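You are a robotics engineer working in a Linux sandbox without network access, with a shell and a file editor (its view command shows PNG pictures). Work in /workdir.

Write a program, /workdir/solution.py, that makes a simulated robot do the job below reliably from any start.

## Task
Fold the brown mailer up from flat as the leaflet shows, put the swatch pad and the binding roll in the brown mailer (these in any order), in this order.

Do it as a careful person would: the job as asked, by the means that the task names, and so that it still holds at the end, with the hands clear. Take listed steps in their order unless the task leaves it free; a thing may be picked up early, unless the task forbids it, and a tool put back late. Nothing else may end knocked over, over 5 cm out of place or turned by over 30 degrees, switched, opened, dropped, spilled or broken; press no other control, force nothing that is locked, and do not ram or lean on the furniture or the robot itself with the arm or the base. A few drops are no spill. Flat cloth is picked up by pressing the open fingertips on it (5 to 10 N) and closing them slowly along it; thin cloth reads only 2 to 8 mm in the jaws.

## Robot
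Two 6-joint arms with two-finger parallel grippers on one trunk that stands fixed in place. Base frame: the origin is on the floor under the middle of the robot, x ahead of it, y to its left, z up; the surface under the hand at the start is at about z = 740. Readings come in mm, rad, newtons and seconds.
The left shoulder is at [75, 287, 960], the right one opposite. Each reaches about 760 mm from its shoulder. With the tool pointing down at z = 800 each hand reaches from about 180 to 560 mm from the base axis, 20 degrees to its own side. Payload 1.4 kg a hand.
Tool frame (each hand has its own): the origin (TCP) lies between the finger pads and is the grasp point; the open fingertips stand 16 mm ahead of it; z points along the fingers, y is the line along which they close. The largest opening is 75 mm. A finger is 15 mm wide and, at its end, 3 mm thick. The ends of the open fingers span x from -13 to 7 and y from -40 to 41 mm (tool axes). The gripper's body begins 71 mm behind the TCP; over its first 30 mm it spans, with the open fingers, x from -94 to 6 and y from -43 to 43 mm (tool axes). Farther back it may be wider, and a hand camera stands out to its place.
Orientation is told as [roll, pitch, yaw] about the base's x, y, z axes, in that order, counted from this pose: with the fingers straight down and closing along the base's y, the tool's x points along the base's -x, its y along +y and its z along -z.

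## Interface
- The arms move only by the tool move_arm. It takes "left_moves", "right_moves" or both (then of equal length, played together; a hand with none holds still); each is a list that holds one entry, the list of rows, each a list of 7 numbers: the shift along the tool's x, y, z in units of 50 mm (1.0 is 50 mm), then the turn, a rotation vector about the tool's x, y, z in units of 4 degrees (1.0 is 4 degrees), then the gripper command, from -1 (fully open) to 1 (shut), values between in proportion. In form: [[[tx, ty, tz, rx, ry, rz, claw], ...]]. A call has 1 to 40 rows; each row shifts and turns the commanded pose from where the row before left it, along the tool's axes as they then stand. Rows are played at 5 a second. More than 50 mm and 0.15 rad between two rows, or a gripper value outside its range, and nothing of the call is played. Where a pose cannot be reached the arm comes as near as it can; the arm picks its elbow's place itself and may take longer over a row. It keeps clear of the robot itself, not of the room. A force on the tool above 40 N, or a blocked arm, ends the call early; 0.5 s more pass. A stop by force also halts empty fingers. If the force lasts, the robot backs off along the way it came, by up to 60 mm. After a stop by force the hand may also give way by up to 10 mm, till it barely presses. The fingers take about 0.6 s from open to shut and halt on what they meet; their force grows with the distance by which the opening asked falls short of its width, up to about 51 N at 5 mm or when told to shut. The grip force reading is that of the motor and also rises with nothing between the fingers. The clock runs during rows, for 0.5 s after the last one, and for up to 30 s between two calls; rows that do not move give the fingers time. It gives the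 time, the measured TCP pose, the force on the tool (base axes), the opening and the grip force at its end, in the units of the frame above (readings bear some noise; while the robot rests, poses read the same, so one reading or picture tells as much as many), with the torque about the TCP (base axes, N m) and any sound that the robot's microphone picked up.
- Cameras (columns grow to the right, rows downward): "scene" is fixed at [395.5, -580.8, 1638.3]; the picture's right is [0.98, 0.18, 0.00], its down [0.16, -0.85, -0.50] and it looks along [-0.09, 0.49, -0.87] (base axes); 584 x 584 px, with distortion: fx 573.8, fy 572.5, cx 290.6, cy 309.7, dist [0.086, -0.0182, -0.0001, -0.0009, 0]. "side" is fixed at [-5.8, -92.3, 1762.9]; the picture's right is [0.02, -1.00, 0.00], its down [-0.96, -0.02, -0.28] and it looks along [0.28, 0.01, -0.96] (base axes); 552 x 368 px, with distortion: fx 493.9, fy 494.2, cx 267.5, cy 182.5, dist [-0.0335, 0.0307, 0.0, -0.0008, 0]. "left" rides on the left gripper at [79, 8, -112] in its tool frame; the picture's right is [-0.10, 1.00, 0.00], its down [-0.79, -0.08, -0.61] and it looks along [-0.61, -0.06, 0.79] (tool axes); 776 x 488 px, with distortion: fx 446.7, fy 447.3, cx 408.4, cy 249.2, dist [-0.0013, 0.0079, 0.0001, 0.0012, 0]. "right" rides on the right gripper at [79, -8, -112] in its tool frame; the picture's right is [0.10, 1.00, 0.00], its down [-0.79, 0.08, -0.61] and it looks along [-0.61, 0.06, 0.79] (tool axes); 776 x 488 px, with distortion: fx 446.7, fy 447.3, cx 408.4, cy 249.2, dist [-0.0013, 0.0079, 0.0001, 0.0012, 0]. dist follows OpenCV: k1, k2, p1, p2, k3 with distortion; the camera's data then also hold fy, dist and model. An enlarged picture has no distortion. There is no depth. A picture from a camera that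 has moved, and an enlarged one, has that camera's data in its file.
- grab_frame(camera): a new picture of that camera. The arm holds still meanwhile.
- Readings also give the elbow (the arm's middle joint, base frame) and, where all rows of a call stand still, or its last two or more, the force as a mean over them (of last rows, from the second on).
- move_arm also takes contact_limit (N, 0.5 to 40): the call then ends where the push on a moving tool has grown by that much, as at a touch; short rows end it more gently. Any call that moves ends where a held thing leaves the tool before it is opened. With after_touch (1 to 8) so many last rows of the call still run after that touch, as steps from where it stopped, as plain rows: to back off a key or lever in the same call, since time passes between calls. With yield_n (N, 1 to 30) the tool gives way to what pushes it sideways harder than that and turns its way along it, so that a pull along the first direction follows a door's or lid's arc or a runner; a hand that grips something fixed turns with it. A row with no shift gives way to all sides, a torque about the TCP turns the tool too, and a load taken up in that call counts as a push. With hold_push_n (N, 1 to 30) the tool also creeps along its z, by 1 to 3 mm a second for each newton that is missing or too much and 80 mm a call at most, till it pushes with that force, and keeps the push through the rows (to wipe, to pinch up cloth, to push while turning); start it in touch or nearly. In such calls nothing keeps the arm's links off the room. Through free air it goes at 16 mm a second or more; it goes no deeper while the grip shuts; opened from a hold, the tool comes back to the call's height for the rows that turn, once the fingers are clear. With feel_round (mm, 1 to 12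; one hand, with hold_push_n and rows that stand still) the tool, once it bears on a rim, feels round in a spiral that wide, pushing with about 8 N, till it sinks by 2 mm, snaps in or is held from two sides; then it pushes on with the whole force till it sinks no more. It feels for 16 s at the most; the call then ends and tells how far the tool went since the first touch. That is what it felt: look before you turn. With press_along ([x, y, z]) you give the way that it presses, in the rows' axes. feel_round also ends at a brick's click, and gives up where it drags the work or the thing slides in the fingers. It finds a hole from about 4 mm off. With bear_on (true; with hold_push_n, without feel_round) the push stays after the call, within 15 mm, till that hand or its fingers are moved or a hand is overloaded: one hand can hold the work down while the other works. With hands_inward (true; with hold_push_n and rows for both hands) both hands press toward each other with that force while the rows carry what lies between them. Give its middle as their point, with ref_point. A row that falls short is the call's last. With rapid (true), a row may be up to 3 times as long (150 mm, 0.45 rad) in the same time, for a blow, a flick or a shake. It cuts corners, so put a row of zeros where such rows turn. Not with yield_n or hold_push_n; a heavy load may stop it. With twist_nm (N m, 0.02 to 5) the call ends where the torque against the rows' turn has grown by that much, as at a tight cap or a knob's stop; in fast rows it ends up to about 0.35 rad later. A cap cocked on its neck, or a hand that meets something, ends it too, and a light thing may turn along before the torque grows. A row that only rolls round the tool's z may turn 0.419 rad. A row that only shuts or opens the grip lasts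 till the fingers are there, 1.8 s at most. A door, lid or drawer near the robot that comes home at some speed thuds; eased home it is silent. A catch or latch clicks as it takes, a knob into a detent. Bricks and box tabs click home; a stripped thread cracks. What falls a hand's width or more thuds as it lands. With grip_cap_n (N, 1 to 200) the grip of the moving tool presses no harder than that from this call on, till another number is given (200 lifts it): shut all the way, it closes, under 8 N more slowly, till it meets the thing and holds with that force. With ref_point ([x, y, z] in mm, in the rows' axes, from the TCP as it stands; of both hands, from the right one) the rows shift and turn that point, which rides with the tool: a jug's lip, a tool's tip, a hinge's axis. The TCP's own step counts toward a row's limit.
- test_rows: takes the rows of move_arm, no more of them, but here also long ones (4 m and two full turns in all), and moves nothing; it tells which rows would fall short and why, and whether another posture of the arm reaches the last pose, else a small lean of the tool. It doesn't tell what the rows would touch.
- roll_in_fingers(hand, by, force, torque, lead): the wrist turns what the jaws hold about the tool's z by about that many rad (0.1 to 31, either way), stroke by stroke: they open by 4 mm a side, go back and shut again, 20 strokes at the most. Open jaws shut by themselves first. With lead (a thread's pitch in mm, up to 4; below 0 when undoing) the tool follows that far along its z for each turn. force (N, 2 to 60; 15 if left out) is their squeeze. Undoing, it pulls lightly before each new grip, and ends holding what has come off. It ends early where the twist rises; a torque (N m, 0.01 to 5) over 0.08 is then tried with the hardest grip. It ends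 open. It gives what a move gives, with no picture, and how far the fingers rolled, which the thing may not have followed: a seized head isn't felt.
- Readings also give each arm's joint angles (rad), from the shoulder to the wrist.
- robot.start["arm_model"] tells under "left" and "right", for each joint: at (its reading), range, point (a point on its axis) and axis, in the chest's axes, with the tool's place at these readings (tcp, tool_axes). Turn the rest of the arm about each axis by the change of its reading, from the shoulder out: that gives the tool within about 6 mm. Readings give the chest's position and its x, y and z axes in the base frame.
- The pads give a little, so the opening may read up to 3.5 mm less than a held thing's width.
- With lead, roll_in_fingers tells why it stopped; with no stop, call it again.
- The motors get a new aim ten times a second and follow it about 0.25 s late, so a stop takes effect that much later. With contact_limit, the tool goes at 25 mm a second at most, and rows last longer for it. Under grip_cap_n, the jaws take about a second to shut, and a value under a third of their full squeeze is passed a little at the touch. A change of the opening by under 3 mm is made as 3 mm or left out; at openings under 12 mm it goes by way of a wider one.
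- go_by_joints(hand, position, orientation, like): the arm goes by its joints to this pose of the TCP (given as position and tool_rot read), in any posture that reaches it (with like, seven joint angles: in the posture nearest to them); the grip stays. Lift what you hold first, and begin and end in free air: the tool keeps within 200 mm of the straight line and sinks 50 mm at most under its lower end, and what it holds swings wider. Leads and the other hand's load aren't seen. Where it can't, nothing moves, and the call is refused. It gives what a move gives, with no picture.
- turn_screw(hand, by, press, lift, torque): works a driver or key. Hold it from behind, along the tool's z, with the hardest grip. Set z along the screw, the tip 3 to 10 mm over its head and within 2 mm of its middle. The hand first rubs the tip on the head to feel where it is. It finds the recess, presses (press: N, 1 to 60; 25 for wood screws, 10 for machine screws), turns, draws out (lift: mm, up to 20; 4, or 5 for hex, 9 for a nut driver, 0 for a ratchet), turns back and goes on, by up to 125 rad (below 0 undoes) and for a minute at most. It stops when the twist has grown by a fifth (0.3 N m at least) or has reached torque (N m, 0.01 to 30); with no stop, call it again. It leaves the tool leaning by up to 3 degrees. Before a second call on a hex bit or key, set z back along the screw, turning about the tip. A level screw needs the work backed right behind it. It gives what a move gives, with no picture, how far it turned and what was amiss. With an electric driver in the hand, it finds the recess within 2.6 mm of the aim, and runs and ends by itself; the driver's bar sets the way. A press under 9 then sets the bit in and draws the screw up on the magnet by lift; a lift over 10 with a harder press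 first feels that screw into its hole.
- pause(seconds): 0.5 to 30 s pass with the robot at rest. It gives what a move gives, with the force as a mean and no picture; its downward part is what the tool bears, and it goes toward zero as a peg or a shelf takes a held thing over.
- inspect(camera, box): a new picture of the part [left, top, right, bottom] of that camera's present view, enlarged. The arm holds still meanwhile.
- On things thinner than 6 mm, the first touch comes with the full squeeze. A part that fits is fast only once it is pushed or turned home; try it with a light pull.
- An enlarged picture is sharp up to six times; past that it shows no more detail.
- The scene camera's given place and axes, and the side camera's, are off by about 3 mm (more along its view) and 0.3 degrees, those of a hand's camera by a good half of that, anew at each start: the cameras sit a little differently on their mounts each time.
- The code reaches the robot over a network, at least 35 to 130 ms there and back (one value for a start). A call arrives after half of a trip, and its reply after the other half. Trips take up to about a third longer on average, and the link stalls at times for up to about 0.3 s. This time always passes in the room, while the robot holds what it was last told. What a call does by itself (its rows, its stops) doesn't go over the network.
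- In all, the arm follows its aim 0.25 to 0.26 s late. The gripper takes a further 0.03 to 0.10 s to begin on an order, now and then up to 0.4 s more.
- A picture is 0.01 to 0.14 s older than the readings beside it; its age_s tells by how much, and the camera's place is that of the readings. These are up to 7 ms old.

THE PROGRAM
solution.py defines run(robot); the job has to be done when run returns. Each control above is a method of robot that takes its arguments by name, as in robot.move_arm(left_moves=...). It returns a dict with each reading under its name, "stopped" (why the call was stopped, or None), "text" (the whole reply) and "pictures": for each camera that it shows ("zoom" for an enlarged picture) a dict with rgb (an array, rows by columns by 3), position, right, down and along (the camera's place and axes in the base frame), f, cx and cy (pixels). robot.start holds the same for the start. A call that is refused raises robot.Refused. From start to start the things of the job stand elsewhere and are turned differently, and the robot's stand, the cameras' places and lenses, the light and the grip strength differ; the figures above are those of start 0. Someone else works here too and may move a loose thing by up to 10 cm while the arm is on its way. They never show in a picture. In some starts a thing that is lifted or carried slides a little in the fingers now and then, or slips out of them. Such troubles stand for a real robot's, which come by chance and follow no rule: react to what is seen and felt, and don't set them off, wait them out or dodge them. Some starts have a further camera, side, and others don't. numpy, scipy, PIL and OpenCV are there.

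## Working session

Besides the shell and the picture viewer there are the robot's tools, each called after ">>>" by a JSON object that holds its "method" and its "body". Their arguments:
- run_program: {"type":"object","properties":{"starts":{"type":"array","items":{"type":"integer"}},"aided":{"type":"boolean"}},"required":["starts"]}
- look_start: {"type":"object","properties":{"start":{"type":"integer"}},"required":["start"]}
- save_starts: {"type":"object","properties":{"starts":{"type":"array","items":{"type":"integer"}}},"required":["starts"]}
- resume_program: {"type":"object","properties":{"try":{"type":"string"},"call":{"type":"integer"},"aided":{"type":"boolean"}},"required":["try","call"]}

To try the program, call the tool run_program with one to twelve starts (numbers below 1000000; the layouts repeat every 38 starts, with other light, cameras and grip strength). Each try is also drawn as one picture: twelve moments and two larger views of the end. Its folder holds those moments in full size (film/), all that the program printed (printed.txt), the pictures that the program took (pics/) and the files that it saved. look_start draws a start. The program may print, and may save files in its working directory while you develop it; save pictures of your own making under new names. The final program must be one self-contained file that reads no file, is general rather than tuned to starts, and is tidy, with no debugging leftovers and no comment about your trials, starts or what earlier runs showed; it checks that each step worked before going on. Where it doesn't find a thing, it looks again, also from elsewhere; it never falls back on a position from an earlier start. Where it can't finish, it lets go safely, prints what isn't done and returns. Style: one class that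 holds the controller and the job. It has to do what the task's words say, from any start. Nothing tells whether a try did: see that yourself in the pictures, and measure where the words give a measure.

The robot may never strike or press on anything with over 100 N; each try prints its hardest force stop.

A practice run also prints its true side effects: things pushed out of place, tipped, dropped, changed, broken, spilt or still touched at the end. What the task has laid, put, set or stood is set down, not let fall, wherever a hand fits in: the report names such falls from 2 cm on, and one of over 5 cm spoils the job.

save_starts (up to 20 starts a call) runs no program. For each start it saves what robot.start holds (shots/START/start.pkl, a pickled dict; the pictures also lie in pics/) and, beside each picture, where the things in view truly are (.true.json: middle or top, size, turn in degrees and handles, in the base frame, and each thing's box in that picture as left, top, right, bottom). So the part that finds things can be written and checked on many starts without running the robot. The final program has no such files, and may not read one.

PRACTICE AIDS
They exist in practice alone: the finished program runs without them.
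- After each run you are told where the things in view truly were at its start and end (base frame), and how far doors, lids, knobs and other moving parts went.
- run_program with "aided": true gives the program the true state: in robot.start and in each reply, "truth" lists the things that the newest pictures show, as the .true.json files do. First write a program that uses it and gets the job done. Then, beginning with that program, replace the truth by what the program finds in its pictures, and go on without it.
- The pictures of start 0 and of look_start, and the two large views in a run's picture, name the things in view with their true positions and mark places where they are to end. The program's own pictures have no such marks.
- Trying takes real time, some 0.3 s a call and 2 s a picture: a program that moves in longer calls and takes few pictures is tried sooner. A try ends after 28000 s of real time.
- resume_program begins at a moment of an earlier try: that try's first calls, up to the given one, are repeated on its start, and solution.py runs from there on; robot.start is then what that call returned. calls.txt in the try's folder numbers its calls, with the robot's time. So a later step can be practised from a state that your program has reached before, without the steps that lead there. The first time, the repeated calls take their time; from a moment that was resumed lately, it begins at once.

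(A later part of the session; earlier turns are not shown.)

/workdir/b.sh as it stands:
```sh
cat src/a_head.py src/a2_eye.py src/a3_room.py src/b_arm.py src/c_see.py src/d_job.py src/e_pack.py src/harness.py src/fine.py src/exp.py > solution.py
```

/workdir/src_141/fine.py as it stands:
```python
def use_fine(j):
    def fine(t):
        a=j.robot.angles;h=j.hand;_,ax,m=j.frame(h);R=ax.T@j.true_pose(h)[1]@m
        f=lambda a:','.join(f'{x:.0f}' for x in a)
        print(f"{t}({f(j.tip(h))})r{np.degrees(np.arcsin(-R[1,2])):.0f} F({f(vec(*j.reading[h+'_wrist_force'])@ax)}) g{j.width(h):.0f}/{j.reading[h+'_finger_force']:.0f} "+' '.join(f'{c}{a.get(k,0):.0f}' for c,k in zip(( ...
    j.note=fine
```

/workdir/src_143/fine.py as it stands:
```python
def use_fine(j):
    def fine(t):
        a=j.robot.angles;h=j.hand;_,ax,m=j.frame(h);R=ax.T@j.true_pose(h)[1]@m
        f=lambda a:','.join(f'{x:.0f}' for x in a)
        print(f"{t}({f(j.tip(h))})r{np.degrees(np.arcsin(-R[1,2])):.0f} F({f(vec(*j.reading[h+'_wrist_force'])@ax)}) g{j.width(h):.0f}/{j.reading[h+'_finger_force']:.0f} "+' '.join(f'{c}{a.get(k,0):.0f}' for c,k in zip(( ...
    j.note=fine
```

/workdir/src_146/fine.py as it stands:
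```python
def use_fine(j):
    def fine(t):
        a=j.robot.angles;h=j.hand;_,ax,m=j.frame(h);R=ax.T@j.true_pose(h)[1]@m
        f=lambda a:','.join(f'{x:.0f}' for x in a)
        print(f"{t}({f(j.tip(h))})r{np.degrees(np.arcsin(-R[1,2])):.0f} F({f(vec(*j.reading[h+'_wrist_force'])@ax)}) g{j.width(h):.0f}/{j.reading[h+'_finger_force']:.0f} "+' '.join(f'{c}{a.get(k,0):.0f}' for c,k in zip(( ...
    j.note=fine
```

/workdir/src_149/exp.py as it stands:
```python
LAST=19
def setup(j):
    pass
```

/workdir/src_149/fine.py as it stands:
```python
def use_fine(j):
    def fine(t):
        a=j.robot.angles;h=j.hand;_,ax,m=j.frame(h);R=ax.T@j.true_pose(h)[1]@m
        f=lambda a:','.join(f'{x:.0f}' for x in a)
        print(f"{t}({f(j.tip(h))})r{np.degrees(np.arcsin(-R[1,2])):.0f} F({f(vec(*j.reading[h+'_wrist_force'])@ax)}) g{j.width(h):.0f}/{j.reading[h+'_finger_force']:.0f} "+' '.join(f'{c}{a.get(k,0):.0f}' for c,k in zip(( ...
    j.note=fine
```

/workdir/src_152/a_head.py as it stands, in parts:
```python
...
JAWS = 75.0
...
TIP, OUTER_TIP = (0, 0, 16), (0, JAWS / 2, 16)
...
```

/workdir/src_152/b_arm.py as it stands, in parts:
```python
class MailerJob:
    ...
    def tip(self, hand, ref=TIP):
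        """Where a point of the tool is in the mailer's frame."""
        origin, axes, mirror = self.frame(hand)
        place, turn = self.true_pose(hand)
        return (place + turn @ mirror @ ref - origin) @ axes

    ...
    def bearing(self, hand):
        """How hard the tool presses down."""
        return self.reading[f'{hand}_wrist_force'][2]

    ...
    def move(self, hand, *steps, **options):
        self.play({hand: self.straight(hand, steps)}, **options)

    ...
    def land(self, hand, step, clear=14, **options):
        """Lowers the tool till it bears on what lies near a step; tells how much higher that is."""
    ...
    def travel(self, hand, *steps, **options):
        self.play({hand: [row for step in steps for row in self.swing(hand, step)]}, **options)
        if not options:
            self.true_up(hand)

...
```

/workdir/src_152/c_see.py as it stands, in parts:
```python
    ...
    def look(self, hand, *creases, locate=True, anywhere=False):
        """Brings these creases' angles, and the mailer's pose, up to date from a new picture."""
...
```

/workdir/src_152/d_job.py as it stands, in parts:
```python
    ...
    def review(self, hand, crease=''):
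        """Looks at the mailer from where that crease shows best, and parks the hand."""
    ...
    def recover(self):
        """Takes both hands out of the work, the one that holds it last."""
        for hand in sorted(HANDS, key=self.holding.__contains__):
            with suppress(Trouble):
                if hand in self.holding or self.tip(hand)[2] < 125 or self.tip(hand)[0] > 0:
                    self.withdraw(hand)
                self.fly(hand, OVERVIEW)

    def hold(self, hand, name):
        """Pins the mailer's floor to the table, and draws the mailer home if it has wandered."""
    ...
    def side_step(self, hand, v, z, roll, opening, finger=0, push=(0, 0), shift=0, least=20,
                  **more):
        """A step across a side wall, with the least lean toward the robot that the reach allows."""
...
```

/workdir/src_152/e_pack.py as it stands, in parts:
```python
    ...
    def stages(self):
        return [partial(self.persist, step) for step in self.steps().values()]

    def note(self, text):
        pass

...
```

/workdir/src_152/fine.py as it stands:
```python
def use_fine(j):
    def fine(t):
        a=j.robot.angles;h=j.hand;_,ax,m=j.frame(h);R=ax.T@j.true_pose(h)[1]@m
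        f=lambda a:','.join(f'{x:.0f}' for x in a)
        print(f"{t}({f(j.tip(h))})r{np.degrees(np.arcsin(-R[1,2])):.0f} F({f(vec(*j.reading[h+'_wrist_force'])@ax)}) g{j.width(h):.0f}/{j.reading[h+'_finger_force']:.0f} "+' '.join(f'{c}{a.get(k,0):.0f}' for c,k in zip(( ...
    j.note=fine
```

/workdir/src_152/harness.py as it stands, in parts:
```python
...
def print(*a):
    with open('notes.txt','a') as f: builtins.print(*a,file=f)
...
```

```bash
cd /workdir && cat t153.py; python3 t153.py | tail -60; grep -n "def side_step" -A28 src/d_job.py; grep -n "def land" -A32 src/*.py; grep -n "def bearing" -A8 src/*.py
```

```text
import glob,re,sys
import numpy as np
rows=[]
for f in sorted(glob.glob('runs/13[2-9]*/notes.txt')+glob.glob('runs/14*/notes.txt')+glob.glob('runs/15*/notes.txt')):
    T=open(f).read()
    st=re.split(r'== stage (\d+)',T);D={int(st[i]):st[i+1] for i in range(1,len(st),2)}
    for k,c in((14,'L'),(19,'R')):
        if k not in D: continue
        a={'o':0,'t':0,'i':0};L={};first=True
        for l in D[k].split('\n'):
            for n,v in re.findall(rf' {c}([oti])=(-?\d+)',l): a[n]=int(v)
            m=re.search(r'\] lift(\d+)[^:]*: [lr]\((-?\d+),(-?\d+),(-?\d+)\).*?F\((-?\d+),(-?\d+),(-?\d+)\)',l)
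            if m: L[int(m[1])]=[int(x) for x in m.groups()[1:]]+[a['t'],a['i'],a['o']]
            if ('] held:' in l or '] free:' in l) and L:
                if 12 in L:
                    Fs=[abs(L[z][4]) for z in (22,31,38,43) if z in L]
                    rows.append((L[12][1],f[5:-10],c,' '.join(f'{abs(L[z][4])}' for z in sorted(L)),' '.join(f'{L[z][6]}/{L[z][7]}' for z in sorted(L) if z>20),dict(a)))
                L={}
for r in sorted(rows): print(r[0],r[1].ljust(13),r[2],r[3].ljust(28),r[4].ljust(44),r[5]['o'],r[5]['t'],r[5]['i'])
189 146_start119  R 8 8 7 7 8 6 5                6/6 11/11 15/15 24/15 33/16                  0 33 16
189 146_start142  L 8 6 8 6 7 6 4                8/7 11/11 15/15 24/15 35/15                  0 35 15
189 152_start252  R 8 10 8 8 7 6 6 4             7/7 11/11 17/15 32/18 46/18                  4 48 16
189 154_start263  L 8 7 7 6 9 7 6 5              6/6 9/8 14/14 26/16 35/16                    0 35 16
190 134_start3    R 9 7 8 7 7 9 8                7/7 11/11 16/15 23/21 23/26                  0 23 26
190 143_start57   L 9 8 8 8 7 6 6                7/7 12/12 21/16 28/16 33/17                  0 33 17
190 143_start75   L 8 8 7 7 7 5 6                8/8 12/12 17/15 31/15 37/15                  0 37 15
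190 146_start112  L 10 8 8 9 7 7 6               8/8 10/10 15/15 25/15 34/15                  0 34 15
190 146_start132  L 7 8 7 10 10 6 6              7/7 11/10 11/10 21/15 36/15                  0 36 15
190 152_start243  L 9 7 8 7 7 7 5 4              8/8 12/12 18/15 32/15 42/15                  1 45 15
190 154_start265  L 7 8 7 7 8 9 0                7/7 10/9 10/9 0/0                            0 0 0
190 154_start265  L 9 9 9 8 8 8 7 6              7/7 12/12 16/15 28/15 35/15                  0 35 15
190 154_start274  L 9 9 7 7 10 7 6 6             7/6 9/9 17/15 25/15 35/15                    0 35 15
190 154_start280  L 7 7 7 7 9 7 6 5              8/8 11/11 15/15 23/16 35/16                  0 35 16
190 155_start6006 L 8 6 6 7 7 7 6 4              7/7 10/10 14/14 25/14 35/16                  0 35 16
190 155_start7007 L 7 7 10 7 7 9 1 0             8/8 11/11 11/11 -1/-1 -1/-1                  1 -1 -1
191 134_start26   L 8 7 8 9 8 7 7                7/6 12/11 18/16 25/16 29/21                  0 29 21
191 141_start62   L 7 8 8 7 7 5 6                8/8 13/13 19/15 28/15 34/17                  0 34 17
191 141_start62   R 8 8 8 8 7 6 6                7/7 12/12 16/15 27/15 34/17                  0 36 17
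191 141_start67   L 8 7 8 7 7 7 7                8/8 13/13 20/18 20/22 22/28                  0 22 28
191 146_start114  R 9 8 6 7 7 6 3                7/7 11/11 15/15 23/19 29/21                  6 31 21
191 148_start119  R 8 8 7 8 7 7 3 3              7/7 12/12 17/15 24/18 32/20                  10 32 18
191 152_start250  L 10 9 8 10 8 8 6 6            7/7 13/12 18/15 29/17 35/17                  0 35 17
191 152_start250  L 9 7 7 8 10 10 11 1           8/8 8/8 8/8 10/10 0/-1                       1 0 -1
191 154_start264  L 8 7 6 8 9 6 5 6              8/8 10/10 14/14 23/16 34/16                  0 34 16
191 155_start2002 L 9 7 7 9 6 7 6 5              7/7 11/10 15/15 25/15 34/15                  0 34 15
191 155_start4004 L 10 9 7 6 8 7 5 6             7/6 11/11 15/14 24/14 35/14                  0 35 14
191 155_start7007 L 10 8 6 9 6 7 6 6             8/7 12/12 18/15 27/15 35/15                  0 35 15
192 134_start4    L 7 8 9 10 7 5 6               9/8 9/8 15/15 29/16 36/16                    0 36 16
192 141_start56   L 8 7 8 9 6 7 5                8/7 12/12 18/15 28/18 33/18                  0 33 18
192 143_start71   L 6 7 7 8 6 6 6                9/8 13/13 20/16 29/16 36/16                  0 36 16
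192 146_start125  L 9 8 8 8 7 7 7                8/7 13/13 21/17 28/17 35/19                  0 35 19
192 152_start243  R 9 6 8 8 7 7 7 7 5            6/5 10/9 13/12 19/17 24/22 24/28             0 24 28
192 152_start244  L 8 7 6 7 8 7 7 5              6/5 10/10 12/12 20/15 34/15                  0 34 15
192 152_start246  L 7 7 6 7 7 7 6 5              7/7 11/11 15/14 24/14 36/16                  0 36 16
193 134_start3    L 9 8 9 10 7 6 7               8/8 10/9 15/15 29/15 36/16                   0 36 16
193 146_start122  L 8 8 8 8 8 7 8                8/8 14/14 18/18 18/26 18/31                  0 18 31
193 155_start9009 L 11 7 7 8 6 7 6 5             7/7 11/11 16/15 26/15 35/15                  0 35 15
194 134_start14   L 11 10 8 8 6 7 7              9/9 14/13 22/19 22/25 23/33                  0 23 33
194 141_start53   L 8 9 8 11 6 5 7               8/8 8/8 17/15 29/17 34/17                    0 34 17
194 146_start55   L 9 10 9 11 7 7 7              8/8 11/10 22/17 28/17 32/20                  0 32 20
194 151_start231  L 10 9 11 11 11 9 8 6          11/11 15/18 15/29 12/40 12/50                0 7 56
194 154_start271  L 10 7 7 7 8 8 5 4             7/7 11/10 14/14 24/16 35/16                  0 35 16
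194 155_start10010 L 9 7 7 8 9 9 10 6             7/7 11/11 11/11 11/11 21/15                  0 36 15
194 155_start8008 L 10 7 8 7 8 9 6 5             6/6 10/9 10/9 16/15 32/15                    1 36 15
195 141_start65   L 8 8 9 7 6 6 7                8/8 14/14 23/19 24/24 24/30                  0 24 30
195 154_start266  L 9 7 7 8 8 8 5 6              8/7 12/11 16/15 24/17 30/17                  0 30 17
195 155_start5005 L 9 7 6 7 10 9 1 0             7/6 11/11 11/11 0/0 0/0                      1 0 0
195 155_start5005 L 9 8 10 8 8 1                 8/8 12/12 -1/-1                              1 -1 -1
196 134_start21   L 9 11 9 8 8 6 5               10/10 16/17 19/25 19/33 19/40                0 17 44
196 143_start70   L 9 9 7 5 6 7 6                10/10 16/15 22/19 22/25 22/34                1 22 34
196 152_start245  L 9 7 8 7 7 7 6 5              8/7 12/12 15/14 23/14 35/16                  1 37 16
196 152_start248  L 10 6 7 6 8 7 7 5             7/7 11/11 14/14 23/14 35/14                  1 38 14
196 154_start269  L 8 7 7 7 8 8 0                6/6 11/11 11/11 0/-1                         1 0 -1
196 154_start277  L 9 7 10 8 9 8 7 7             6/6 11/11 14/14 24/14 34/16                  0 34 16
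196 155_start5005 L 11 8 8 9 9 6 7 6             9/9 14/14 22/17 26/20 26/28                  1 26 28
197 134_start16   L 10 9 9 9 5 7 5               9/9 16/16 21/21 21/28 21/36                  0 21 36
197 141_start55   L 10 9 10 9 7 7 6              11/11 16/17 16/26 16/32 16/40                0 16 43
197 154_start269  L 11 8 7 8 7 7 5 8             8/8 11/11 14/14 26/17 33/17                  0 33 17
199 152_start249  L 9 7 7 7 7 7 5 5              8/7 12/12 19/15 29/15 36/15                  1 36 15
363:    def side_step(self, hand, v, z, roll, opening, finger=0, push=(0, 0), shift=0, least=20,
364-                  **more):
365-        """A step across a side wall, with the least lean toward the robot that the reach allows."""
366-        for lean in range(least, 52, 3):
367-            u = -15 + (lean - 14) / 2
368-            if self.room(hand, [Step((u, *spot), tool(0, 0, lean))
369-                                for spot in ((92, 66), (92, 10), (66, 66))]) > 15:
370-                break
371-        return Step(vec(u + shift, v, z + 5.5 * np.sin(np.radians(lean))), tool(0, roll, lean),
372-                    opening, vec(0, *push), (0, finger * opening / 2, 16), **more)
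373-
374-    def bend_rim_up(self, hand):
375-        """Pushes a flat side's rim in and up till its top crease gives."""
376-        def step(v, z, *push, **more):
377-            return self.side_step(hand, v, z, 12, JAWS, 1, push or (0, 0), least=14, **more)
378-
379-        self.travel(hand, step(225, 90))
380-        self.look(hand)
381-        table, extra = max(self.land(hand, step(236, 0)), -3), 0.8 * (self.attempt % 5)
382-        self.move(hand, step(236, table, 0, -6))
383-        for _ in range(4):
384-            self.move(hand, step(225, table, -11 - extra, -7, speed=2, rows=3))
385-            self.note(f'rim {table:.1f}')
386-            if abs(self.bearing(hand) - 7) < 3:
387-                break
388-            table += (self.bearing(hand) - 7) / 5
389-        low, shift = self.tip(hand)[2], 0
390-        for z in (3, 6, 12, 22, 31, 38, 43, 47, 50, 53, 56):
391-            v, force = 163 + np.sqrt(62 ** 2 - z ** 2), max(9 - z / 16, 6.5) + extra
src/b_arm.py:239:    def land(self, hand, step, clear=14, **options):
src/b_arm.py-240-        """Lowers the tool till it bears on what lies near a step; tells how much higher that is."""
src/b_arm.py-241-        self.move(hand, drawn_back(step, 0, clear + 4), drawn_back(step, 0, clear), **options)
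src/b_arm.py-242-        free = self.bearing(hand)
src/b_arm.py-243-        for height in np.arange(clear - 3, -8, -2.5):
src/b_arm.py-244-            self.move(hand, drawn_back(step, 0, height), **options)
src/b_arm.py-245-            if self.bearing(hand) > free + 6:
src/b_arm.py-246-                break
src/b_arm.py-247-        return self.tip(hand, step.ref)[2] - step.point[2]
src/b_arm.py-248-
src/b_arm.py-249-    def lack(self, hand, step):
src/b_arm.py-250-        """The further push that would bring the soft arm to this step's point."""
src/b_arm.py-251-        _, axes, mirror = self.frame(hand)
src/b_arm.py-252-        place, turn, points, hinges = self.forward(hand, self.inverse(hand, *self.aim[hand])[0])
src/b_arm.py-253-        levers = np.cross(hinges, place + turn @ mirror @ step.ref - points) @ axes
src/b_arm.py-254-        give = levers.T * (1 / STIFFNESS + np.radians(SAG)) @ levers / 1000
src/b_arm.py-255-        return np.linalg.solve(give + 0.2 * np.eye(3), step.point - self.tip(hand, step.ref))
src/b_arm.py-256-
src/b_arm.py-257-    def follow(self, hand, *legs):
src/b_arm.py-258-        """Moves leg by leg against the card's spring, and adds the push that has been lacking."""
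src/b_arm.py-259-        extra = np.zeros(3)
src/b_arm.py-260-        for leg in legs:
src/b_arm.py-261-            self.move(hand, *(step._replace(push=step.push + extra) for step in leg))
src/b_arm.py-262-            self.note(f'leg {leg[-1].point.round()} {(leg[-1].push + extra).round()}')
src/b_arm.py-263-            extra += np.clip(0.75 * self.lack(hand, leg[-1]), -5, 5)
src/b_arm.py-264-            extra *= 16 / max(np.linalg.norm(extra), 16)
src/b_arm.py-265-
src/b_arm.py-266-    def swing(self, hand, step):
src/b_arm.py-267-        """The orders that turn the joints evenly to a step, through free air."""
src/b_arm.py-268-        start = self.inverse(hand, *self.aim[hand])[0]
src/b_arm.py-269-        goal = self.inverse(hand, *self.target(hand, step))[0]
src/b_arm.py-270-        path = [self.forward(hand, q)[:2] for q in np.linspace(start, goal, 9)]
src/b_arm.py-271-        length = sum(max(np.linalg.norm(b[0] - a[0]) / 42,
src/b_arm.py:147:    def bearing(self, hand):
src/b_arm.py-148-        """How hard the tool presses down."""
src/b_arm.py-149-        return self.reading[f'{hand}_wrist_force'][2]
src/b_arm.py-150-
src/b_arm.py-151-    def load(self, hand):
src/b_arm.py-152-        return np.linalg.norm(self.reading[f'{hand}_wrist_force'])
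src/b_arm.py-153-
src/b_arm.py-154-    # ---- Moves
src/b_arm.py-155-
```

```bash
cd /workdir && sed -n 325,470p src/e_pack.py
```

```text
            slipped = self.try_carry(name, spots, 90)
            if self.in_box(self.things[name]) and not (slipped and attempt < 3):
                return
            self.fly('right', OVERVIEW)
            self.review('right')
            self.hand_over()
        raise Trouble(f'the {name} does not get into the mailer')

    def check_contents(self):
        """Looks from above whether both things lie in the mailer, and packs what does not."""
        self.fly('right', BOX_VIEW)
        scores = self.glance(dict.fromkeys(THINGS, 0.3), self.pose, 110)[1]
        for name in THINGS:
            if scores[name] <= 0.3:
                self.find_things([name])
            if not self.in_box(self.things[name]):
                self.pack(name)
        self.fly('right', BOX_VIEW)

    def steps(self):
        """The job's steps by their names, in their order."""
        touch_up, bend, mend = (partial(partial, how)
                                for how in (self.touch_up, self.bend, self.mend))
        return {
            'finding the mailer and the things': self.make_room,
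            'placing the blank': self.place_blank,
            'creasing the front wall': self.crease_front_wall,
            'creasing the back wall': touch_up('left', self.crease_wall, 'back', 11, 'back'),
            'lifting the lid': bend('left', self.lift_lid, 'back', 45, 'back'),
            'raising the back wall': bend('left', self.raise_back_wall, 'back', 80, 'back'),
            'lifting the front wall': bend('right', self.lift_front_wall, 'front', 40, 'front'),
            'raising the front wall':
                bend('right', self.raise_front_wall, 'front', 78, 'right ears'),
            **{f'folding the {hand} {wall} ear in': partial(self.turn_ear_in, hand, wall, hold)
               for hand, hold in (('right', 'right ears'), ('left', 'left side'))
               for wall in ('back', 'front')},
            **{f'squaring the {wall} wall': partial(self.square, wall, 84)
               for wall in ('back', 'front')},
            'raising the left side': bend('left', self.raise_side, 'left outer', 25, 'left side'),
            'locking the left side': partial(self.close_side, 'left'),
            'making room for the right side': self.clear_right_side,
            **{f'checking the {ear}': mend('right', self.fold_ear, ear, 76, 'right side')
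               for ear in ('right back ear', 'right front ear')},
            'raising the right side':
                bend('right', self.raise_side, 'right outer', 25, 'right side'),
            'locking the right side': partial(self.close_side, 'right'),
            'bringing the box into reach': self.hand_over,
            **{f'packing the {name}': partial(self.pack, name) for name in THINGS},
            'checking the contents': self.check_contents}

    def persist(self, step, attempts=12):
        """Tries a step a few times; after a mishap the hands let go and look afresh."""
        self.clicks = 0
        for self.attempt in range(attempts):
            try:
                if self.attempt:
                    self.recover()
                    if self.table is not None:
                        self.review(HANDS[self.attempt % 2 == 0])
                return step()
            except (Trouble, ValueError, QhullError) as trouble:
                self.note(f'TROUBLE {trouble}')
                reason = trouble
        raise Trouble(reason)

    def mend(self, *how):
        """Touches a crease up if that can be done; the job goes on either way."""
        try:
            self.persist(partial(self.touch_up, *how), 2)
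        except Trouble:
            self.recover()
            self.review('left')

    def work(self):
        """Does the job's steps in their order, and tells which are left if one fails."""
        steps = self.steps()
        try:
            for name, step in list(steps.items()):
                self.persist(step)
                del steps[name]
        except Trouble as trouble:
            print(f'Stopped: {trouble}. Not done: {"; ".join(steps)}.')
            self.recover()

    def stages(self):
        return [partial(self.persist, step) for step in self.steps().values()]

    def note(self, text):
        pass

    def saw(self, *a):
        pass
```

```bash
cd /workdir && cat > t160.py <<'E'
import glob,re
rows=[]
for f in sorted(glob.glob('runs/14[6-9]*/notes.txt')+glob.glob('runs/15*/notes.txt')):
    T=open(f).read()
    st=re.split(r'== stage (\d+)',T);D={int(st[i]):st[i+1] for i in range(1,len(st),2)}
    for k,c in((14,'L'),(19,'R')):
        if k not in D: continue
        cur=None;n=0
        for l in D[k].split('\n'):
            m=re.search(r'\] rim (-?[\d.]+): [lr]\((-?\d+),(-?\d+),(-?\d+)\)(?: e\(([^)]*)\))?.*?F\((-?\d+),(-?\d+),(-?\d+)\) g\d+/(\d+)',l)
            if m: cur=dict(t=float(m[1]),p=(int(m[2]),int(m[3]),int(m[4])),e=m[5],F=(int(m[7]),int(m[8])),g=m[9],L=[])
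            m=re.search(r'\] lift(\d+) (-?\d+): [lr]\((-?\d+),(-?\d+),(-?\d+)\).*?F\((-?\d+),(-?\d+),(-?\d+)\)',l)
            if m and cur: cur['L'].append((int(m[1]),int(m[2]),int(m[5]),int(m[7]),int(m[8])))
            if '] held:' in l and cur:
                L=cur['L'];slip=next((x[0] for x in L if abs(x[3])<=2),None)
                rows.append((cur['t'],f[5:-10],c,n,cur['p'],cur['e'],cur['F'],cur['g'],[x[2]-cur['p'][2] for x in L[:3]],slip));n+=1;cur=None
for r in sorted(rows,key=lambda r:r[0]):
    if r[-1] is not None or r[0]>3 : print(*r)
import collections
print(len(rows),collections.Counter(r[-1] for r in rows if 'start3003' not in r[1]))
import numpy as np
print(np.percentile([r[0] for r in rows],[0,10,25,50,75,90,100]))
E
python3 t160.py; grep -m3 "\] rim" runs/155_start3003/notes.txt; grep -m3 "\] rim" runs/155_start2002/notes.txt; sed -n 1,200p src/harness.py | grep -n "def note" -A40
```

```text
-3.9 155_start2002 R 0 (-16, 185, 6) -6,-3,0 (9, 6) 3 [4, 7, 11] 43
-3.8 155_start2002 R 2 (-19, 188, 5) -8,0,-1 (10, 6) 3 [5, 6, 11] 43
-3.0 155_start2002 R 1 (-18, 188, 6) -8,0,-1 (12, 6) 3 [4, 7, 12] 22
-2.8 152_start244 R 0 (-12, 184, 8) -7,-4,0 (9, 8) 2 [2, 4, 9] 47
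-2.2 155_start5005 R 0 (-13, 177, 9) -10,-11,0 (8, 8) 1 [2, 3, 6] 47
-2.1 152_start245 R 0 (-17, 182, 9) -8,-6,1 (10, 5) 0 [2, 5, 10] 43
-1.0 154_start277 R 0 (-12, 184, 9) -6,-4,-1 (9, 7) 2 [1, 3, 8] 47
-0.8 152_start252 R 0 (-16, 193, 9) -2,5,0 (10, 8) 0 [1, 3, 17] 12
0.3 155_start4004 R 0 (-16, 187, 11) -2,-1,1 (12, 10) 2 [3, 4, 10] 43
0.8 155_start8008 R 0 (-19, 187, 11) -4,-1,1 (11, 8) 2 [2, 3, 8] 43
2.9 155_start5005 L 0 (-17, 196, 11) -2,8,-1 (12, 10) 2 [1, 6, 11] 43
3.1 152_start249 L 0 (-16, 204, 10) -1,16,-2 (16, 7) 0 [3, 7, 13] None
3.1 155_start10010 L 0 (-12, 197, 12) 3,8,0 (12, 10) 2 [2, 5, 11] None
3.4 154_start269 L 1 (-15, 199, 10) 0,11,-3 (13, 8) 4 [2, 5, 11] None
3.5 154_start271 L 0 (-14, 197, 13) 1,8,1 (14, 7) 0 [2, 6, 12] None
3.6 155_start7007 L 1 (-13, 193, 12) 2,4,-1 (11, 8) 0 [2, 5, 12] None
3.7 154_start265 L 0 (-16, 192, 12) -1,3,-1 (9, 9) 2 [2, 6, 12] 43
3.7 154_start280 L 0 (-14, 192, 12) 1,4,-1 (12, 7) 0 [3, 5, 12] None
3.8 155_start5005 L 1 (-17, 197, 11) -2,9,-2 (14, 9) 3 [2, 5, 12] 38
3.9 151_start240 L 0 (-12, 188, 12) 3,0,-1 (9, 6) 1 [3, 6, 11] None
3.9 152_start250 L 1 (-14, 193, 14) 1,4,1 (13, 9) 2 [1, 4, 9] None
3.9 154_start269 L 0 (-16, 199, 10) -1,10,-3 (12, 7) 4 [3, 6, 12] 43
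3.9 155_start3003 L 2 (-18, 196, 14) -3,7,1 (12, 6) 2 [8] 3
3.9 155_start7007 L 0 (-14, 195, 11) 1,7,-2 (9, 7) 0 [5, 7, 12] 43
4.1 146_start132 L 0 (-13, 193, 12) 2,4,-2 (9, 7) 3 [] None
4.3 152_start243 L 0 (-14, 195, 11) 1,7,-2 (10, 7) 0 [3, 6, 16] 12
4.3 155_start3003 L 1 (-17, 194, 14) -2,6,1 (12, 8) 2 [8, 14] 3
4.4 152_start251 R 0 (-18, 188, 12) -3,0,-1 (10, 9) 0 [2, 4, 9] None
4.4 155_start5005 L 2 (-17, 198, 11) -2,9,-2 (15, 10) 3 [2, 6, 12] None
4.7 146_start122 L 0 (-16, 194, 11) -1,6,-3 (9, 9) 1 [] None
4.8 152_start246 L 0 (-16, 193, 13) -1,5,-1 (12, 5) 2 [3, 6, 12] None
4.9 151_start231 L 0 (-14, 200, 12) 1,11,-3 (14, 8) 0 [2, 5, 10] None
4.9 155_start3003 L 0 (-14, 194, 14) 1,5,0 (11, 9) 4 [3, 12] 6
5.1 146_start55 L 0 (-15, 198, 11) 0,10,-3 (11, 9) 0 [] None
5.1 154_start274 L 0 (-16, 191, 14) -1,3,-1 (10, 10) 2 [3, 5, 11] None
5.2 155_start3003 L 4 (-13, 199, 13) 2,11,-1 (13, 9) 2 [2, 11] 6
5.3 152_start243 L 1 (-13, 193, 12) 2,5,-3 (9, 5) 1 [3, 6, 13] None
5.4 155_start3003 L 3 (-15, 194, 14) 0,6,-1 (14, 10) 2 [6, 14] 3
5.7 152_start250 L 0 (-13, 194, 14) 2,5,-1 (10, 7) 2 [2, 6, 12] 47
5.7 155_start3003 L 6 (-12, 199, 13) 3,11,-2 (11, 10) 2 [3, 11] 6
5.9 152_start248 L 0 (-14, 199, 12) 1,11,-3 (11, 6) 0 [3, 6, 13] None
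6.2 155_start3003 L 7 (-15, 202, 13) 0,14,-3 (13, 8) 2 [10] 3
6.5 155_start3003 L 5 (-17, 202, 13) -2,14,-3 (12, 6) 2 [10] 3
121 Counter({None: 96, 43: 9, 47: 4, 12: 2, 22: 1, 38: 1})
[-3.9 -2.2 -0.9  1.1  3.1  4.8  6.5]
[1009] rim 4.2: l(-14,194,14) e(1,5,1) F(-2,10,10) g75/3  M[ 0 -7  1] 
[1010] rim 4.9: l(-14,194,14) e(1,5,0) F(-1,11,9) g75/4  M[ 0 -7  1] 
[1078] rim 4.3: l(-17,194,14) e(-2,6,1) F(-1,12,8) g75/2  M[ 1 -8  1] 
[1000] rim -1.0: l(-16,200,6) e(-1,12,-2) F(-1,15,16) g75/0   
[1001] rim 0.9: l(-16,199,7) e(-1,10,-4) F(-1,12,13) g75/0   
[1003] rim 2.2: l(-16,194,7) e(-1,6,-4) F(1,10,7) g75/1   
83:    def note(s,text):
84-        h=s.hand;_,ax,_=s.frame(h);an=s.robot.angles;tp=s.tpose()
85-        ch=' '.join(f'{short(k)}={v:.0f}' for k,v in an.items() if abs(v-s.seen.get(k,0))>=1.5);s.seen.update({k:v for k,v in an.items() if abs(v-s.seen.get(k,0))>=1.5})
86-        mv='' if tp is None or np.abs((tp-s.pose)/(2.5,2.5,1)).max()<1 else f'M{np.r_[(tp-s.pose)[:2]@spin((0,0,tp[2]))[:2,:2],tp[2]-s.pose[2]].round().astype(int)}'
87-        if s.robot.C.get('floor',(0,0,0))[2]>743: mv+=f" UP{s.robot.C['floor'][2]-741:.0f}"
88-        err=(s.true_pose(h)[0]+s.true_pose(h)[1]@TIP-s.aim[h][0]-s.aim[h][1]@TIP)@ax
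89-        f=lambda a:','.join(f'{x:.0f}' for x in a)
90-        o=vec(*s.reading[HANDS[h=='left']+'_wrist_force'])
91-        if np.linalg.norm(o)>28 or 8<np.linalg.norm(o)<11: mv+=f' H({f(o)})'
92-        print(f"[{s.reading['clock']:.0f}] {text}: {h[0]}({f(s.tip(h))}) e({f(err)}) F({f(vec(*s.reading[h+'_wrist_force'])@ax)}) g{s.width(h):.0f}/{s.reading[h+'_finger_force']:.0f} {ch} {mv} {'CLICK'*s.reading['text'].count('click')}".replace('-0,','0,').replace('-0)','0)'))
93-    def look(s,hand,*creases,**k):
94-        f=super().look(hand,*creases,**k);s.hand=hand;s.log[-1].update(creases=creases,k=k);tp=s.tpose()
95-        s.note(f"look{len(s.log)-1} n{len(f.edges.chosen)} a{agreement(*f[:3]):.2f} "+' '.join(f'{short(c)}:{s.angles[c]:.0f}/{s.robot.angles.get(c,0):.0f}' for c in creases))
96-        return f
97-def run(robot):
98-    t0=robot.start['clock'];j=Dev(robot);first=j.restore(t0) if t0>0 else 0
99-    try:
100-        setup(j)
101-        for i,st in enumerate(j.stages()):
102-            if first<=i<=LAST: j.checkpoint(i);st()
103-        j.checkpoint(min(LAST+1,i+1))
104-    except Exception as e:
105-        tb=traceback.extract_tb(e.__traceback__);print('EXC',type(e).__name__,str(e)[:200],[f'{t.name}:{t.lineno}' for t in tb[1:]][:6])
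106-        for j.hand in HANDS: j.note('end')
107-    pickle.dump(plain(j.log),open('log.pkl','wb'))
```

```bash
cd /workdir && cat src/exp.py; python3 smoke.py 155_3003 14 | tail -1; grep -n "def bend(" -B1 -A32 src/*.py; grep -n "def touch_up" -A22 src/*.py; grep -n "def hold(" -A48 src/*.py; grep -n "^JAWS\|^OUTER_TIP" src/*.py
```

```text
LAST=30
def setup(j):
    pass
src/d_job.py-96-
src/d_job.py:97:    def bend(self, hand, action, crease, least, hold=None):
src/d_job.py-98-        self.touch_up(hand, action, crease, least, hold)
src/d_job.py-99-        if self.angles[crease] < least:
src/d_job.py-100-            raise Trouble(f'the crease of the {crease} panel does not stay folded')
src/d_job.py-101-
src/d_job.py-102-    # ---- Front and back wall
src/d_job.py-103-
src/d_job.py-104-    def crease_wall(self, hand, wall):
src/d_job.py-105-        """Breaks a wall's crease: one finger stands by the crease, the other lifts the rim."""
src/d_job.py-106-        s, v, lean, height = (1, 115, -7, 55.5) if wall == 'back' else (-1, 65, 0, 58)
src/d_job.py-107-        rest = np.radians(max(self.angles.get(wall, 0), 0))
src/d_job.py-108-        span, rim = 7 + height * np.cos(rest), height * np.sin(rest)
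src/d_job.py-109-        level, gap = np.degrees(np.arctan2(rim, span)) + 2.5, np.hypot(span, rim) + 5.5
src/d_job.py-110-        spot, offset, held = vec(s * 57, v, CARD + 2), np.zeros(3), OTHER[hand] in self.holding
src/d_job.py-111-
src/d_job.py-112-        def step(roll, squeeze=0, push=(0, 0), above=0, slid=0):
src/d_job.py-113-            turn = tool(-90, -s * roll, lean)
src/d_job.py-114-            return Step(spot + offset + (s * slid, 0, 0) - above * turn[:, 2] * (1, 0, 1), turn,
src/d_job.py-115-                        gap - squeeze, (-s * push[0], 0, -push[1]),
src/d_job.py-116-                        (0, -s * (gap - min(squeeze, 7) - slid) / 2, 16), rows=3)
src/d_job.py-117-
src/d_job.py-118-        def standing():
src/d_job.py-119-            return self.tip(hand, (0, -s * self.width(hand) / 2, 16))
src/d_job.py-120-
src/d_job.py-121-        def regulated(down, wanted):
src/d_job.py-122-            return down + np.clip(wanted - self.bearing(hand), -5, 5)
src/d_job.py-123-
src/d_job.py-124-        def feel_for_rim(down):
src/d_job.py-125-            """Dips the far finger bit by bit till it catches; gives the roll and the opening."""
src/d_job.py-126-            catches, stood, enough = [], standing(), 2 + held + min(rim // 2.5, 2)
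src/d_job.py-127-            for roll in np.arange(level, level - 13, -1.3):
src/d_job.py-128-                pinch, stood = step(roll, 17, (0, down)), stood if held else standing()
src/d_job.py-129-                self.move(hand, step(roll, 0, (0, down)), pinch, pinch._replace(rows=2),
src/d_job.py:88:    def touch_up(self, hand, action, crease, least, hold=None):
src/d_job.py-89-        """Folds a crease by an action, unless it is seen to stand at that angle at least."""
src/d_job.py-90-        if hold:
src/d_job.py-91-            self.hold(OTHER[hand], hold)
src/d_job.py-92-        self.review(hand, crease)
src/d_job.py-93-        if self.angles[crease] < least:
src/d_job.py-94-            action(hand, crease)
src/d_job.py-95-            self.review(hand, crease)
src/d_job.py-96-
src/d_job.py-97-    def bend(self, hand, action, crease, least, hold=None):
src/d_job.py-98-        self.touch_up(hand, action, crease, least, hold)
src/d_job.py-99-        if self.angles[crease] < least:
src/d_job.py-100-            raise Trouble(f'the crease of the {crease} panel does not stay folded')
src/d_job.py-101-
src/d_job.py-102-    # ---- Front and back wall
src/d_job.py-103-
src/d_job.py-104-    def crease_wall(self, hand, wall):
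src/d_job.py-105-        """Breaks a wall's crease: one finger stands by the crease, the other lifts the rim."""
src/d_job.py-106-        s, v, lean, height = (1, 115, -7, 55.5) if wall == 'back' else (-1, 65, 0, 58)
src/d_job.py-107-        rest = np.radians(max(self.angles.get(wall, 0), 0))
src/d_job.py-108-        span, rim = 7 + height * np.cos(rest), height * np.sin(rest)
src/d_job.py-109-        level, gap = np.degrees(np.arctan2(rim, span)) + 2.5, np.hypot(span, rim) + 5.5
src/d_job.py-110-        spot, offset, held = vec(s * 57, v, CARD + 2), np.zeros(3), OTHER[hand] in self.holding
src/d_job.py:54:    def hold(self, hand, name):
src/d_job.py-55-        """Pins the mailer's floor to the table, and draws the mailer home if it has wandered."""
src/d_job.py-56-        step = HOLDS[name]
src/d_job.py-57-        if self.holding.get(hand) == name and self.near_home():
src/d_job.py-58-            return
src/d_job.py-59-        self.unhold()
src/d_job.py-60-        self.travel(hand, Step(step.point + (-30, 10, 85), step.turn, step.opening))
src/d_job.py-61-        if self.land(hand, Step(step.point, step.turn)) > 15:
src/d_job.py-62-            raise Trouble('the fingers do not come down on the floor of the mailer')
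src/d_job.py-63-        if not self.near_home():
src/d_job.py-64-            self.slide({hand: Step(self.tip(hand), step.turn)}, self.home)
src/d_job.py-65-        point, push = self.tip(hand), step.push + 8 * UP
src/d_job.py-66-        for _ in range(4):
src/d_job.py-67-            self.move(hand, Step(point, push=push, rows=3))
src/d_job.py-68-            self.note('hold')
src/d_job.py-69-            lacking = -step.push[2] - self.bearing(hand)
src/d_job.py-70-            if -8 < lacking < 2:
src/d_job.py-71-                break
src/d_job.py-72-            push = push - np.clip(lacking, -4, 6) * UP
src/d_job.py-73-        self.holding[hand] = name
src/d_job.py-74-
src/d_job.py-75-    def near_home(self):
src/d_job.py-76-        return np.linalg.norm((self.pose - self.home) * (1, 1, 3)) < 24
src/d_job.py-77-
src/d_job.py-78-    def unhold(self):
src/d_job.py-79-        for hand in list(self.holding):
src/d_job.py-80-            origin, axes, _ = self.frame(hand)
src/d_job.py-81-            place, turn = self.aim[hand]
src/d_job.py-82-            point = (place + turn @ TIP - origin) @ axes
src/d_job.py-83-            self.move(hand, Step(point, rows=4), Step(point + 8 * UP, speed=5),
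src/d_job.py-84-                      Step(point + (-30, 10, 85)))
src/d_job.py-85-            del self.holding[hand]
src/d_job.py-86-            self.park(hand)
src/d_job.py-87-
src/d_job.py-88-    def touch_up(self, hand, action, crease, least, hold=None):
src/d_job.py-89-        """Folds a crease by an action, unless it is seen to stand at that angle at least."""
src/d_job.py-90-        if hold:
src/d_job.py-91-            self.hold(OTHER[hand], hold)
src/d_job.py-92-        self.review(hand, crease)
src/d_job.py-93-        if self.angles[crease] < least:
src/d_job.py-94-            action(hand, crease)
src/d_job.py-95-            self.review(hand, crease)
src/d_job.py-96-
src/d_job.py-97-    def bend(self, hand, action, crease, least, hold=None):
src/d_job.py-98-        self.touch_up(hand, action, crease, least, hold)
src/d_job.py-99-        if self.angles[crease] < least:
src/d_job.py-100-            raise Trouble(f'the crease of the {crease} panel does not stay folded')
src/d_job.py-101-
src/d_job.py-102-    # ---- Front and back wall
src/a_head.py:24:JAWS = 75.0Traceback (most recent call last):
  File "/workdir/smoke.py", line 27, in <module>
    f=Fake();runpy.run_path('/workdir/solution.py')['run'](f);t=open('notes.txt').read()
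             ~~~~~~~~~~~~~~~~~~~~~~~~~~~~~~~~~~~~~~~~~~~~~^^^
  File "/workdir/solution.py", line 1949, in run
    MailerJob(robot).work()
    ~~~~~~~~~^^^^^^^
  File "/workdir/solution.py", line 655, in __init__
    view, (place, turn) = view_of(robot.start['pictures'][hand]), self.read_pose(hand)
                                  ~~~~~~~~~~~~~~~~~~~~~~~^^^^^^
KeyError: 'left'
```

```bash
cd /workdir && cp solution.py /tmp/keep.py && sh b.sh && python3 smoke.py 155_3003 14 | tail -1; grep -n "OUTER_TIP *=" src/*.py; grep -n "def tool" -A10 src/*.py; grep -n "def move" -A48 src/b_arm.py; sed -n 1,82p src/harness.py; cp final_153.py solution.py
```

```text
resume 155_start3003 [['543', '996.7'], ['544', '997.4']]
src/a_head.py:26:TIP, OUTER_TIP = (0, 0, 16), (0, JAWS / 2, 16)
src/a_head.py:109:def tool(yaw, roll=0, lean=0):
src/a_head.py-110-    """Fingers down, then leaned toward the camera, rolled toward the +y finger and yawed."""
src/a_head.py-111-    return spin((0, 0, yaw)) @ spin((-roll, 0, 0)) @ spin((0, -lean, 0)) @ FINGERS_DOWN
src/a_head.py-112-
src/a_head.py-113-
src/a_head.py-114-OVERVIEW = Step((-70, 220, 150), tool(-20, 5, 8))
src/a_head.py-115-BESIDE_LID = Step((40, 225, 140), tool(-10, 20, 10))
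src/a_head.py-116-BOX_VIEW = Step((-20, 185, 165), tool(-90), JAWS)
src/a_head.py-117-WALL_VIEWS = {'front': Step((-35, 205, 135), tool(-90, 0, 5), JAWS),
src/a_head.py-118-              'back': Step((-50, 205, 135), tool(-90, 0, 5), 0)}
src/a_head.py-119-
231:    def move(self, hand, *steps, **options):
232-        self.play({hand: self.straight(hand, steps)}, **options)
233-
234-    def grip(self, hand, opening, **options):
235-        """Opens or shuts the fingers in one go, with the arm held still."""
236-        self.opening[hand] = opening
237-        self.play({hand: [self.order[hand]._replace(opening=opening)] * 4}, **options)
238-
239-    def land(self, hand, step, clear=14, **options):
240-        """Lowers the tool till it bears on what lies near a step; tells how much higher that is."""
241-        self.move(hand, drawn_back(step, 0, clear + 4), drawn_back(step, 0, clear), **options)
242-        free = self.bearing(hand)
243-        for height in np.arange(clear - 3, -8, -2.5):
244-            self.move(hand, drawn_back(step, 0, height), **options)
245-            if self.bearing(hand) > free + 6:
246-                break
247-        return self.tip(hand, step.ref)[2] - step.point[2]
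248-
249-    def lack(self, hand, step):
250-        """The further push that would bring the soft arm to this step's point."""
251-        _, axes, mirror = self.frame(hand)
252-        place, turn, points, hinges = self.forward(hand, self.inverse(hand, *self.aim[hand])[0])
253-        levers = np.cross(hinges, place + turn @ mirror @ step.ref - points) @ axes
254-        give = levers.T * (1 / STIFFNESS + np.radians(SAG)) @ levers / 1000
255-        return np.linalg.solve(give + 0.2 * np.eye(3), step.point - self.tip(hand, step.ref))
256-
257-    def follow(self, hand, *legs):
258-        """Moves leg by leg against the card's spring, and adds the push that has been lacking."""
259-        extra = np.zeros(3)
260-        for leg in legs:
261-            self.move(hand, *(step._replace(push=step.push + extra) for step in leg))
262-            self.note(f'leg {leg[-1].point.round()} {(leg[-1].push + extra).round()}')
263-            extra += np.clip(0.75 * self.lack(hand, leg[-1]), -5, 5)
264-            extra *= 16 / max(np.linalg.norm(extra), 16)
265-
266-    def swing(self, hand, step):
267-        """The orders that turn the joints evenly to a step, through free air."""
268-        start = self.inverse(hand, *self.aim[hand])[0]
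269-        goal = self.inverse(hand, *self.target(hand, step))[0]
270-        path = [self.forward(hand, q)[:2] for q in np.linspace(start, goal, 9)]
271-        length = sum(max(np.linalg.norm(b[0] - a[0]) / 42,
272-                         np.linalg.norm(spin_of(a[1].T @ b[1])) / 7.5)
273-                     for a, b in zip(path, path[1:]))
274-        opening = self.opening[hand] if step.opening is None else step.opening
275-        return [self.row(hand, *self.forward(hand, q)[:2], opening)
276-                for q in np.linspace(start, goal, int(length) + 2)[1:]]
277-
278-    def travel(self, hand, *steps, **options):
279-        self.play({hand: [row for step in steps for row in self.swing(hand, step)]}, **options)
import sys, pickle, glob, builtins, time, traceback, os
np.set_printoptions(precision=1,suppress=True,linewidth=200)
def print(*a):
    with open('notes.txt','a') as f: builtins.print(*a,file=f)
TN={'tuck flap':'tuck','front wall':'front','back wall':'back','lid':'lid'}
for _s in HANDS:
    for _n,_k in [('outer wall','outer'),('wall top','top'),('inner wall','inner'),('front ear','front ear'),('back ear','back ear'),('lid wing','wing')]: TN[f'{_s} {_n}']=f'{_s} {_k}'
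MID={'floor':(0,0),'back':(92.9,0),'front':(-92.9,0),'lid':(184.3,0)}
for _s,_k in SIDE.items(): MID.update({_s+' back ear':(91.8,128.4*_k),_s+' front ear':(-91.8,128.4*_k),_s+' inner':(0,196.4*_k),_s+' outer':(0,132.4*_k),_s+' top':(0,164.8*_k),_s+' wing':(186.1,113.4*_k)})
def short(n): return n if ' ' not in n else n[0].upper()+''.join(w[0] for w in n.split()[1:])
def truth_of(truth):
    C={};an={}
    for t in truth or []:
        if t['name'].startswith('brown') and 'centre' in t:
            n=TN.get(t['name'][13:],'floor');C[n]=t['centre']
            if 'now' in t: an[n]=t['now']
            if n=='floor': fl=t
    return C,an
def plain(x):
    if hasattr(x,'_fields'): return {'__nt':type(x).__name__,'v':[plain(a) for a in x]}
    if isinstance(x,dict): return {k:plain(v) for k,v in x.items()}
    if isinstance(x,(list,tuple)): return type(x)(plain(v) for v in x)
    return x.copy() if isinstance(x,np.ndarray) else x
def unplain(x):
    if isinstance(x,dict): return globals()[x['__nt']](*map(unplain,x['v'])) if '__nt' in x else {k:unplain(v) for k,v in x.items()}
    if isinstance(x,(list,tuple)): return type(x)(unplain(v) for v in x)
    return x
class Spy:
    def __init__(s,robot): s.r=robot;s.start=robot.start;s.angles={};s.C={};s.T={};s.feed(robot.start)
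    def feed(s,r):
        for l in r.get('text','').split('\n'):
            if 'leant' in l or 'thud' in l: print(f"   LEANT [{r.get('clock',0):.0f}] {l}")
        if r.get('truth'):
            s.C,an=truth_of(r['truth']);s.angles.update(an);s.T.update({t['name']:t for t in r['truth']})
        return r
    def pose(s):
        F=fold(s.angles);ks=[k for k in MID if k in s.C and abs((F[k][0]@vec(*MID[k],1.4)+F[k][1])[2]+740-s.C[k][2])<2.5]
        if len(ks)<3: return None
        a=np.array([(F[k][0]@vec(*MID[k],1.4)+F[k][1])[:2] for k in ks]);b=np.array([s.C[k][:2] for k in ks]);a0,b0=a-a.mean(0),b-b.mean(0)
        y=np.degrees(np.arctan2((a0[:,0]*b0[:,1]-a0[:,1]*b0[:,0]).sum(),(a0*b0).sum()))
        return np.r_[b.mean(0)-spin((0,0,y))[:2,:2]@a.mean(0),y]
    def __getattr__(s,n):
        f=getattr(s.r,n);return (lambda **k:s.feed(f(**k))) if callable(f) and n!='Refused' else f
class Dev(MailerJob):
    gauge=None;use_truth=False
    def __init__(s,robot):
        if robot.start['clock']>0: robot.start={**robot.start,**robot.pause(seconds=.5),'pictures':pickle.load(open('/workdir/shots/0/start.pkl','rb'))['pictures']}
        super().__init__(Spy(robot));s.log=[];s.states={};s.hand='left';s.seen={}
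    KEEP=('stages','lastpic','robot','reading','log','states','seen')
    def checkpoint(s,i):
        s.states[i]=dict({k:plain(v) for k,v in s.__dict__.items() if k not in s.KEEP and not callable(v)},_spy=(dict(s.robot.angles),dict(s.robot.T)),_clock=s.reading['clock'],_pos=[s.read_pose(h)[0] for h in HANDS])
        pickle.dump(s.states,open('states.pkl','wb'));print(f'== stage {i} at {s.reading["clock"]:.1f}')
    def restore(s,t0):
        for f in sorted(glob.glob('/workdir/runs/*/states.pkl'))[::-1]:
            S=pickle.load(open(f,'rb'))
            for i,d in sorted(S.items()):
                if abs(d['_clock']-t0)<2.5 and sum(np.linalg.norm(p-s.read_pose(h)[0]) for p,h in zip(d['_pos'],HANDS))<3:
                    s.__dict__.update({k:unplain(v) for k,v in d.items() if k[0]!='_' and k!='use_truth'});s.robot.angles={**d['_spy'][0],**s.robot.angles};s.robot.T={**d['_spy'][1],**s.robot.T}
                    s.home=s.home if s.home.any() else s.pose;s.order={h:Order(*o[:2],s.opening[h]) for h,o in s.order.items()};s.states={k:v for k,v in S.items() if k<i};print('resumed',f,i);return i
        raise SystemExit('no state')
    def picture(s,c):
        s.lastpic=super().picture(c);return s.lastpic
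    def shoot(s,hand):
        shot=super().shoot(hand);p=s.lastpic;v=s.sight(hand,shot)
        s.log.append(dict(cam=hand,pic={**p,'rgb':cv2.imencode('.jpg',p['rgb'],[1,96])[1]},tag=f"{s.reading['clock']:.0f}",posture=shot[0],mount=shot[1][:2],view=v[:2],pose=s.pose.copy(),angles=dict(s.angles),tpose=s.tpose(),tangles=dict(s.robot.angles),T=dict(s.robot.T),clock=s.reading['clock'],reading={k:v for k,v in s.reading.items() if k not in('pictures','text','truth')}))
        return shot
    def tpose(s):
        t=s.robot.pose()
        return t if t is None or s.gauge is None else s.gauged(t)
    def gauged(s,t): return (t-s.gauge[0])@spin((0,0,s.gauge[1][2]-s.gauge[0][2])).T+s.gauge[1]
    def saw(s,name,pose,score):
        t=s.robot.T.get(name);e=''
        if t and s.gauge is not None:
            e=pose-s.gauged(vec(*t['centre'][:2],t.get('yaw',0)));e[2]=(e[2]+90)%180-90 if name==PAD else 0;e=f"err{e.round().astype(int)} z{t['centre'][2]:.0f}"+f" tilt{t.get('tilt')}"*bool(t.get('tilt'))
        print(f'   saw{len(s.log)-1} {name[-4:]} {pose.round().astype(int)} {score:.2f} {e}')
    def play(s,rows,**k):
        assert s.reading['clock']<2500
        s.hand=list(rows)[0];super().play(rows,**k)
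    def survey(s):
        t=time.process_time();r=super().survey();tp=s.robot.pose()
        if tp is not None: s.gauge=tp,s.pose.copy()
        print('survey',s.pose,'gauge',None if tp is None else s.pose-tp,'cpu',round(time.process_time()-t));return r
```

```bash
cd /workdir && cp src/exp.py /tmp/exp_full.py && cat > src/exp.py <<'E'
LAST=14
def trial(s,name,roll=12,u=0,least=14,lifts=((3,0),(6,0),(12,0),(22,0)),extra=0,speed=None):
    hand='left'
    def step(v,z,*push,**more):
        return s.side_step(hand,v,z,roll,JAWS,1,push or (0,0),shift=u,least=least,**more)
    print('-- variant',name)
    s.hold('right','left side')
    s.travel(hand,step(225,90));s.look(hand)
    table=max(s.land(hand,step(236,0)),-3)
    s.move(hand,step(236,table,0,-6))
    for _ in range(4):
        s.move(hand,step(225,table,-11-extra,-7,speed=2,rows=3));s.note(f'rim {table:.1f}')
        if abs(s.bearing(hand)-7)<3: break
        table+=(s.bearing(hand)-7)/5
    shift=0
    for z,down in lifts:
        v,force=163+np.sqrt(62**2-z**2),max(9-z/16,6.5)+extra
        s.move(hand,step(v+shift,table+z,-force,-down,rows=2))
        ahead=s.tip(hand,OUTER_TIP)[1]-v
        s.note(f'lift{z} {ahead:.0f}')
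        if ahead<shift-2.1*force: break
        if z<20: shift=np.clip(ahead-2,-20,8)
    s.move(hand,step(240,22,speed=8),step(240,50,speed=10))
def experiment(s):
    s.hold('right','left side');s.review('left','left outer')
    soft=((0,3),(1.5,0),(3,0),(6,0),(12,0),(22,0))
    for name,k in [('base',{}),('roll20',dict(roll=20)),('roll28',dict(roll=28)),('soft',dict(lifts=soft)),
                   ('roll4',dict(roll=4)),('u+20',dict(u=20)),('lean8',dict(least=8)),('less',dict(extra=-2)),('base',{}),('roll20',dict(roll=20))]:
        try: trial(s,name,**k)
        except Trouble as t:
            s.note(f'TROUBLE {t}');s.recover();s.review('left')
def setup(j):
    j.attempt=0
    st=j.stages();st[14]=partial(experiment,j);j.stages=lambda:st
E
sh b.sh
```

```text
(no output)
```

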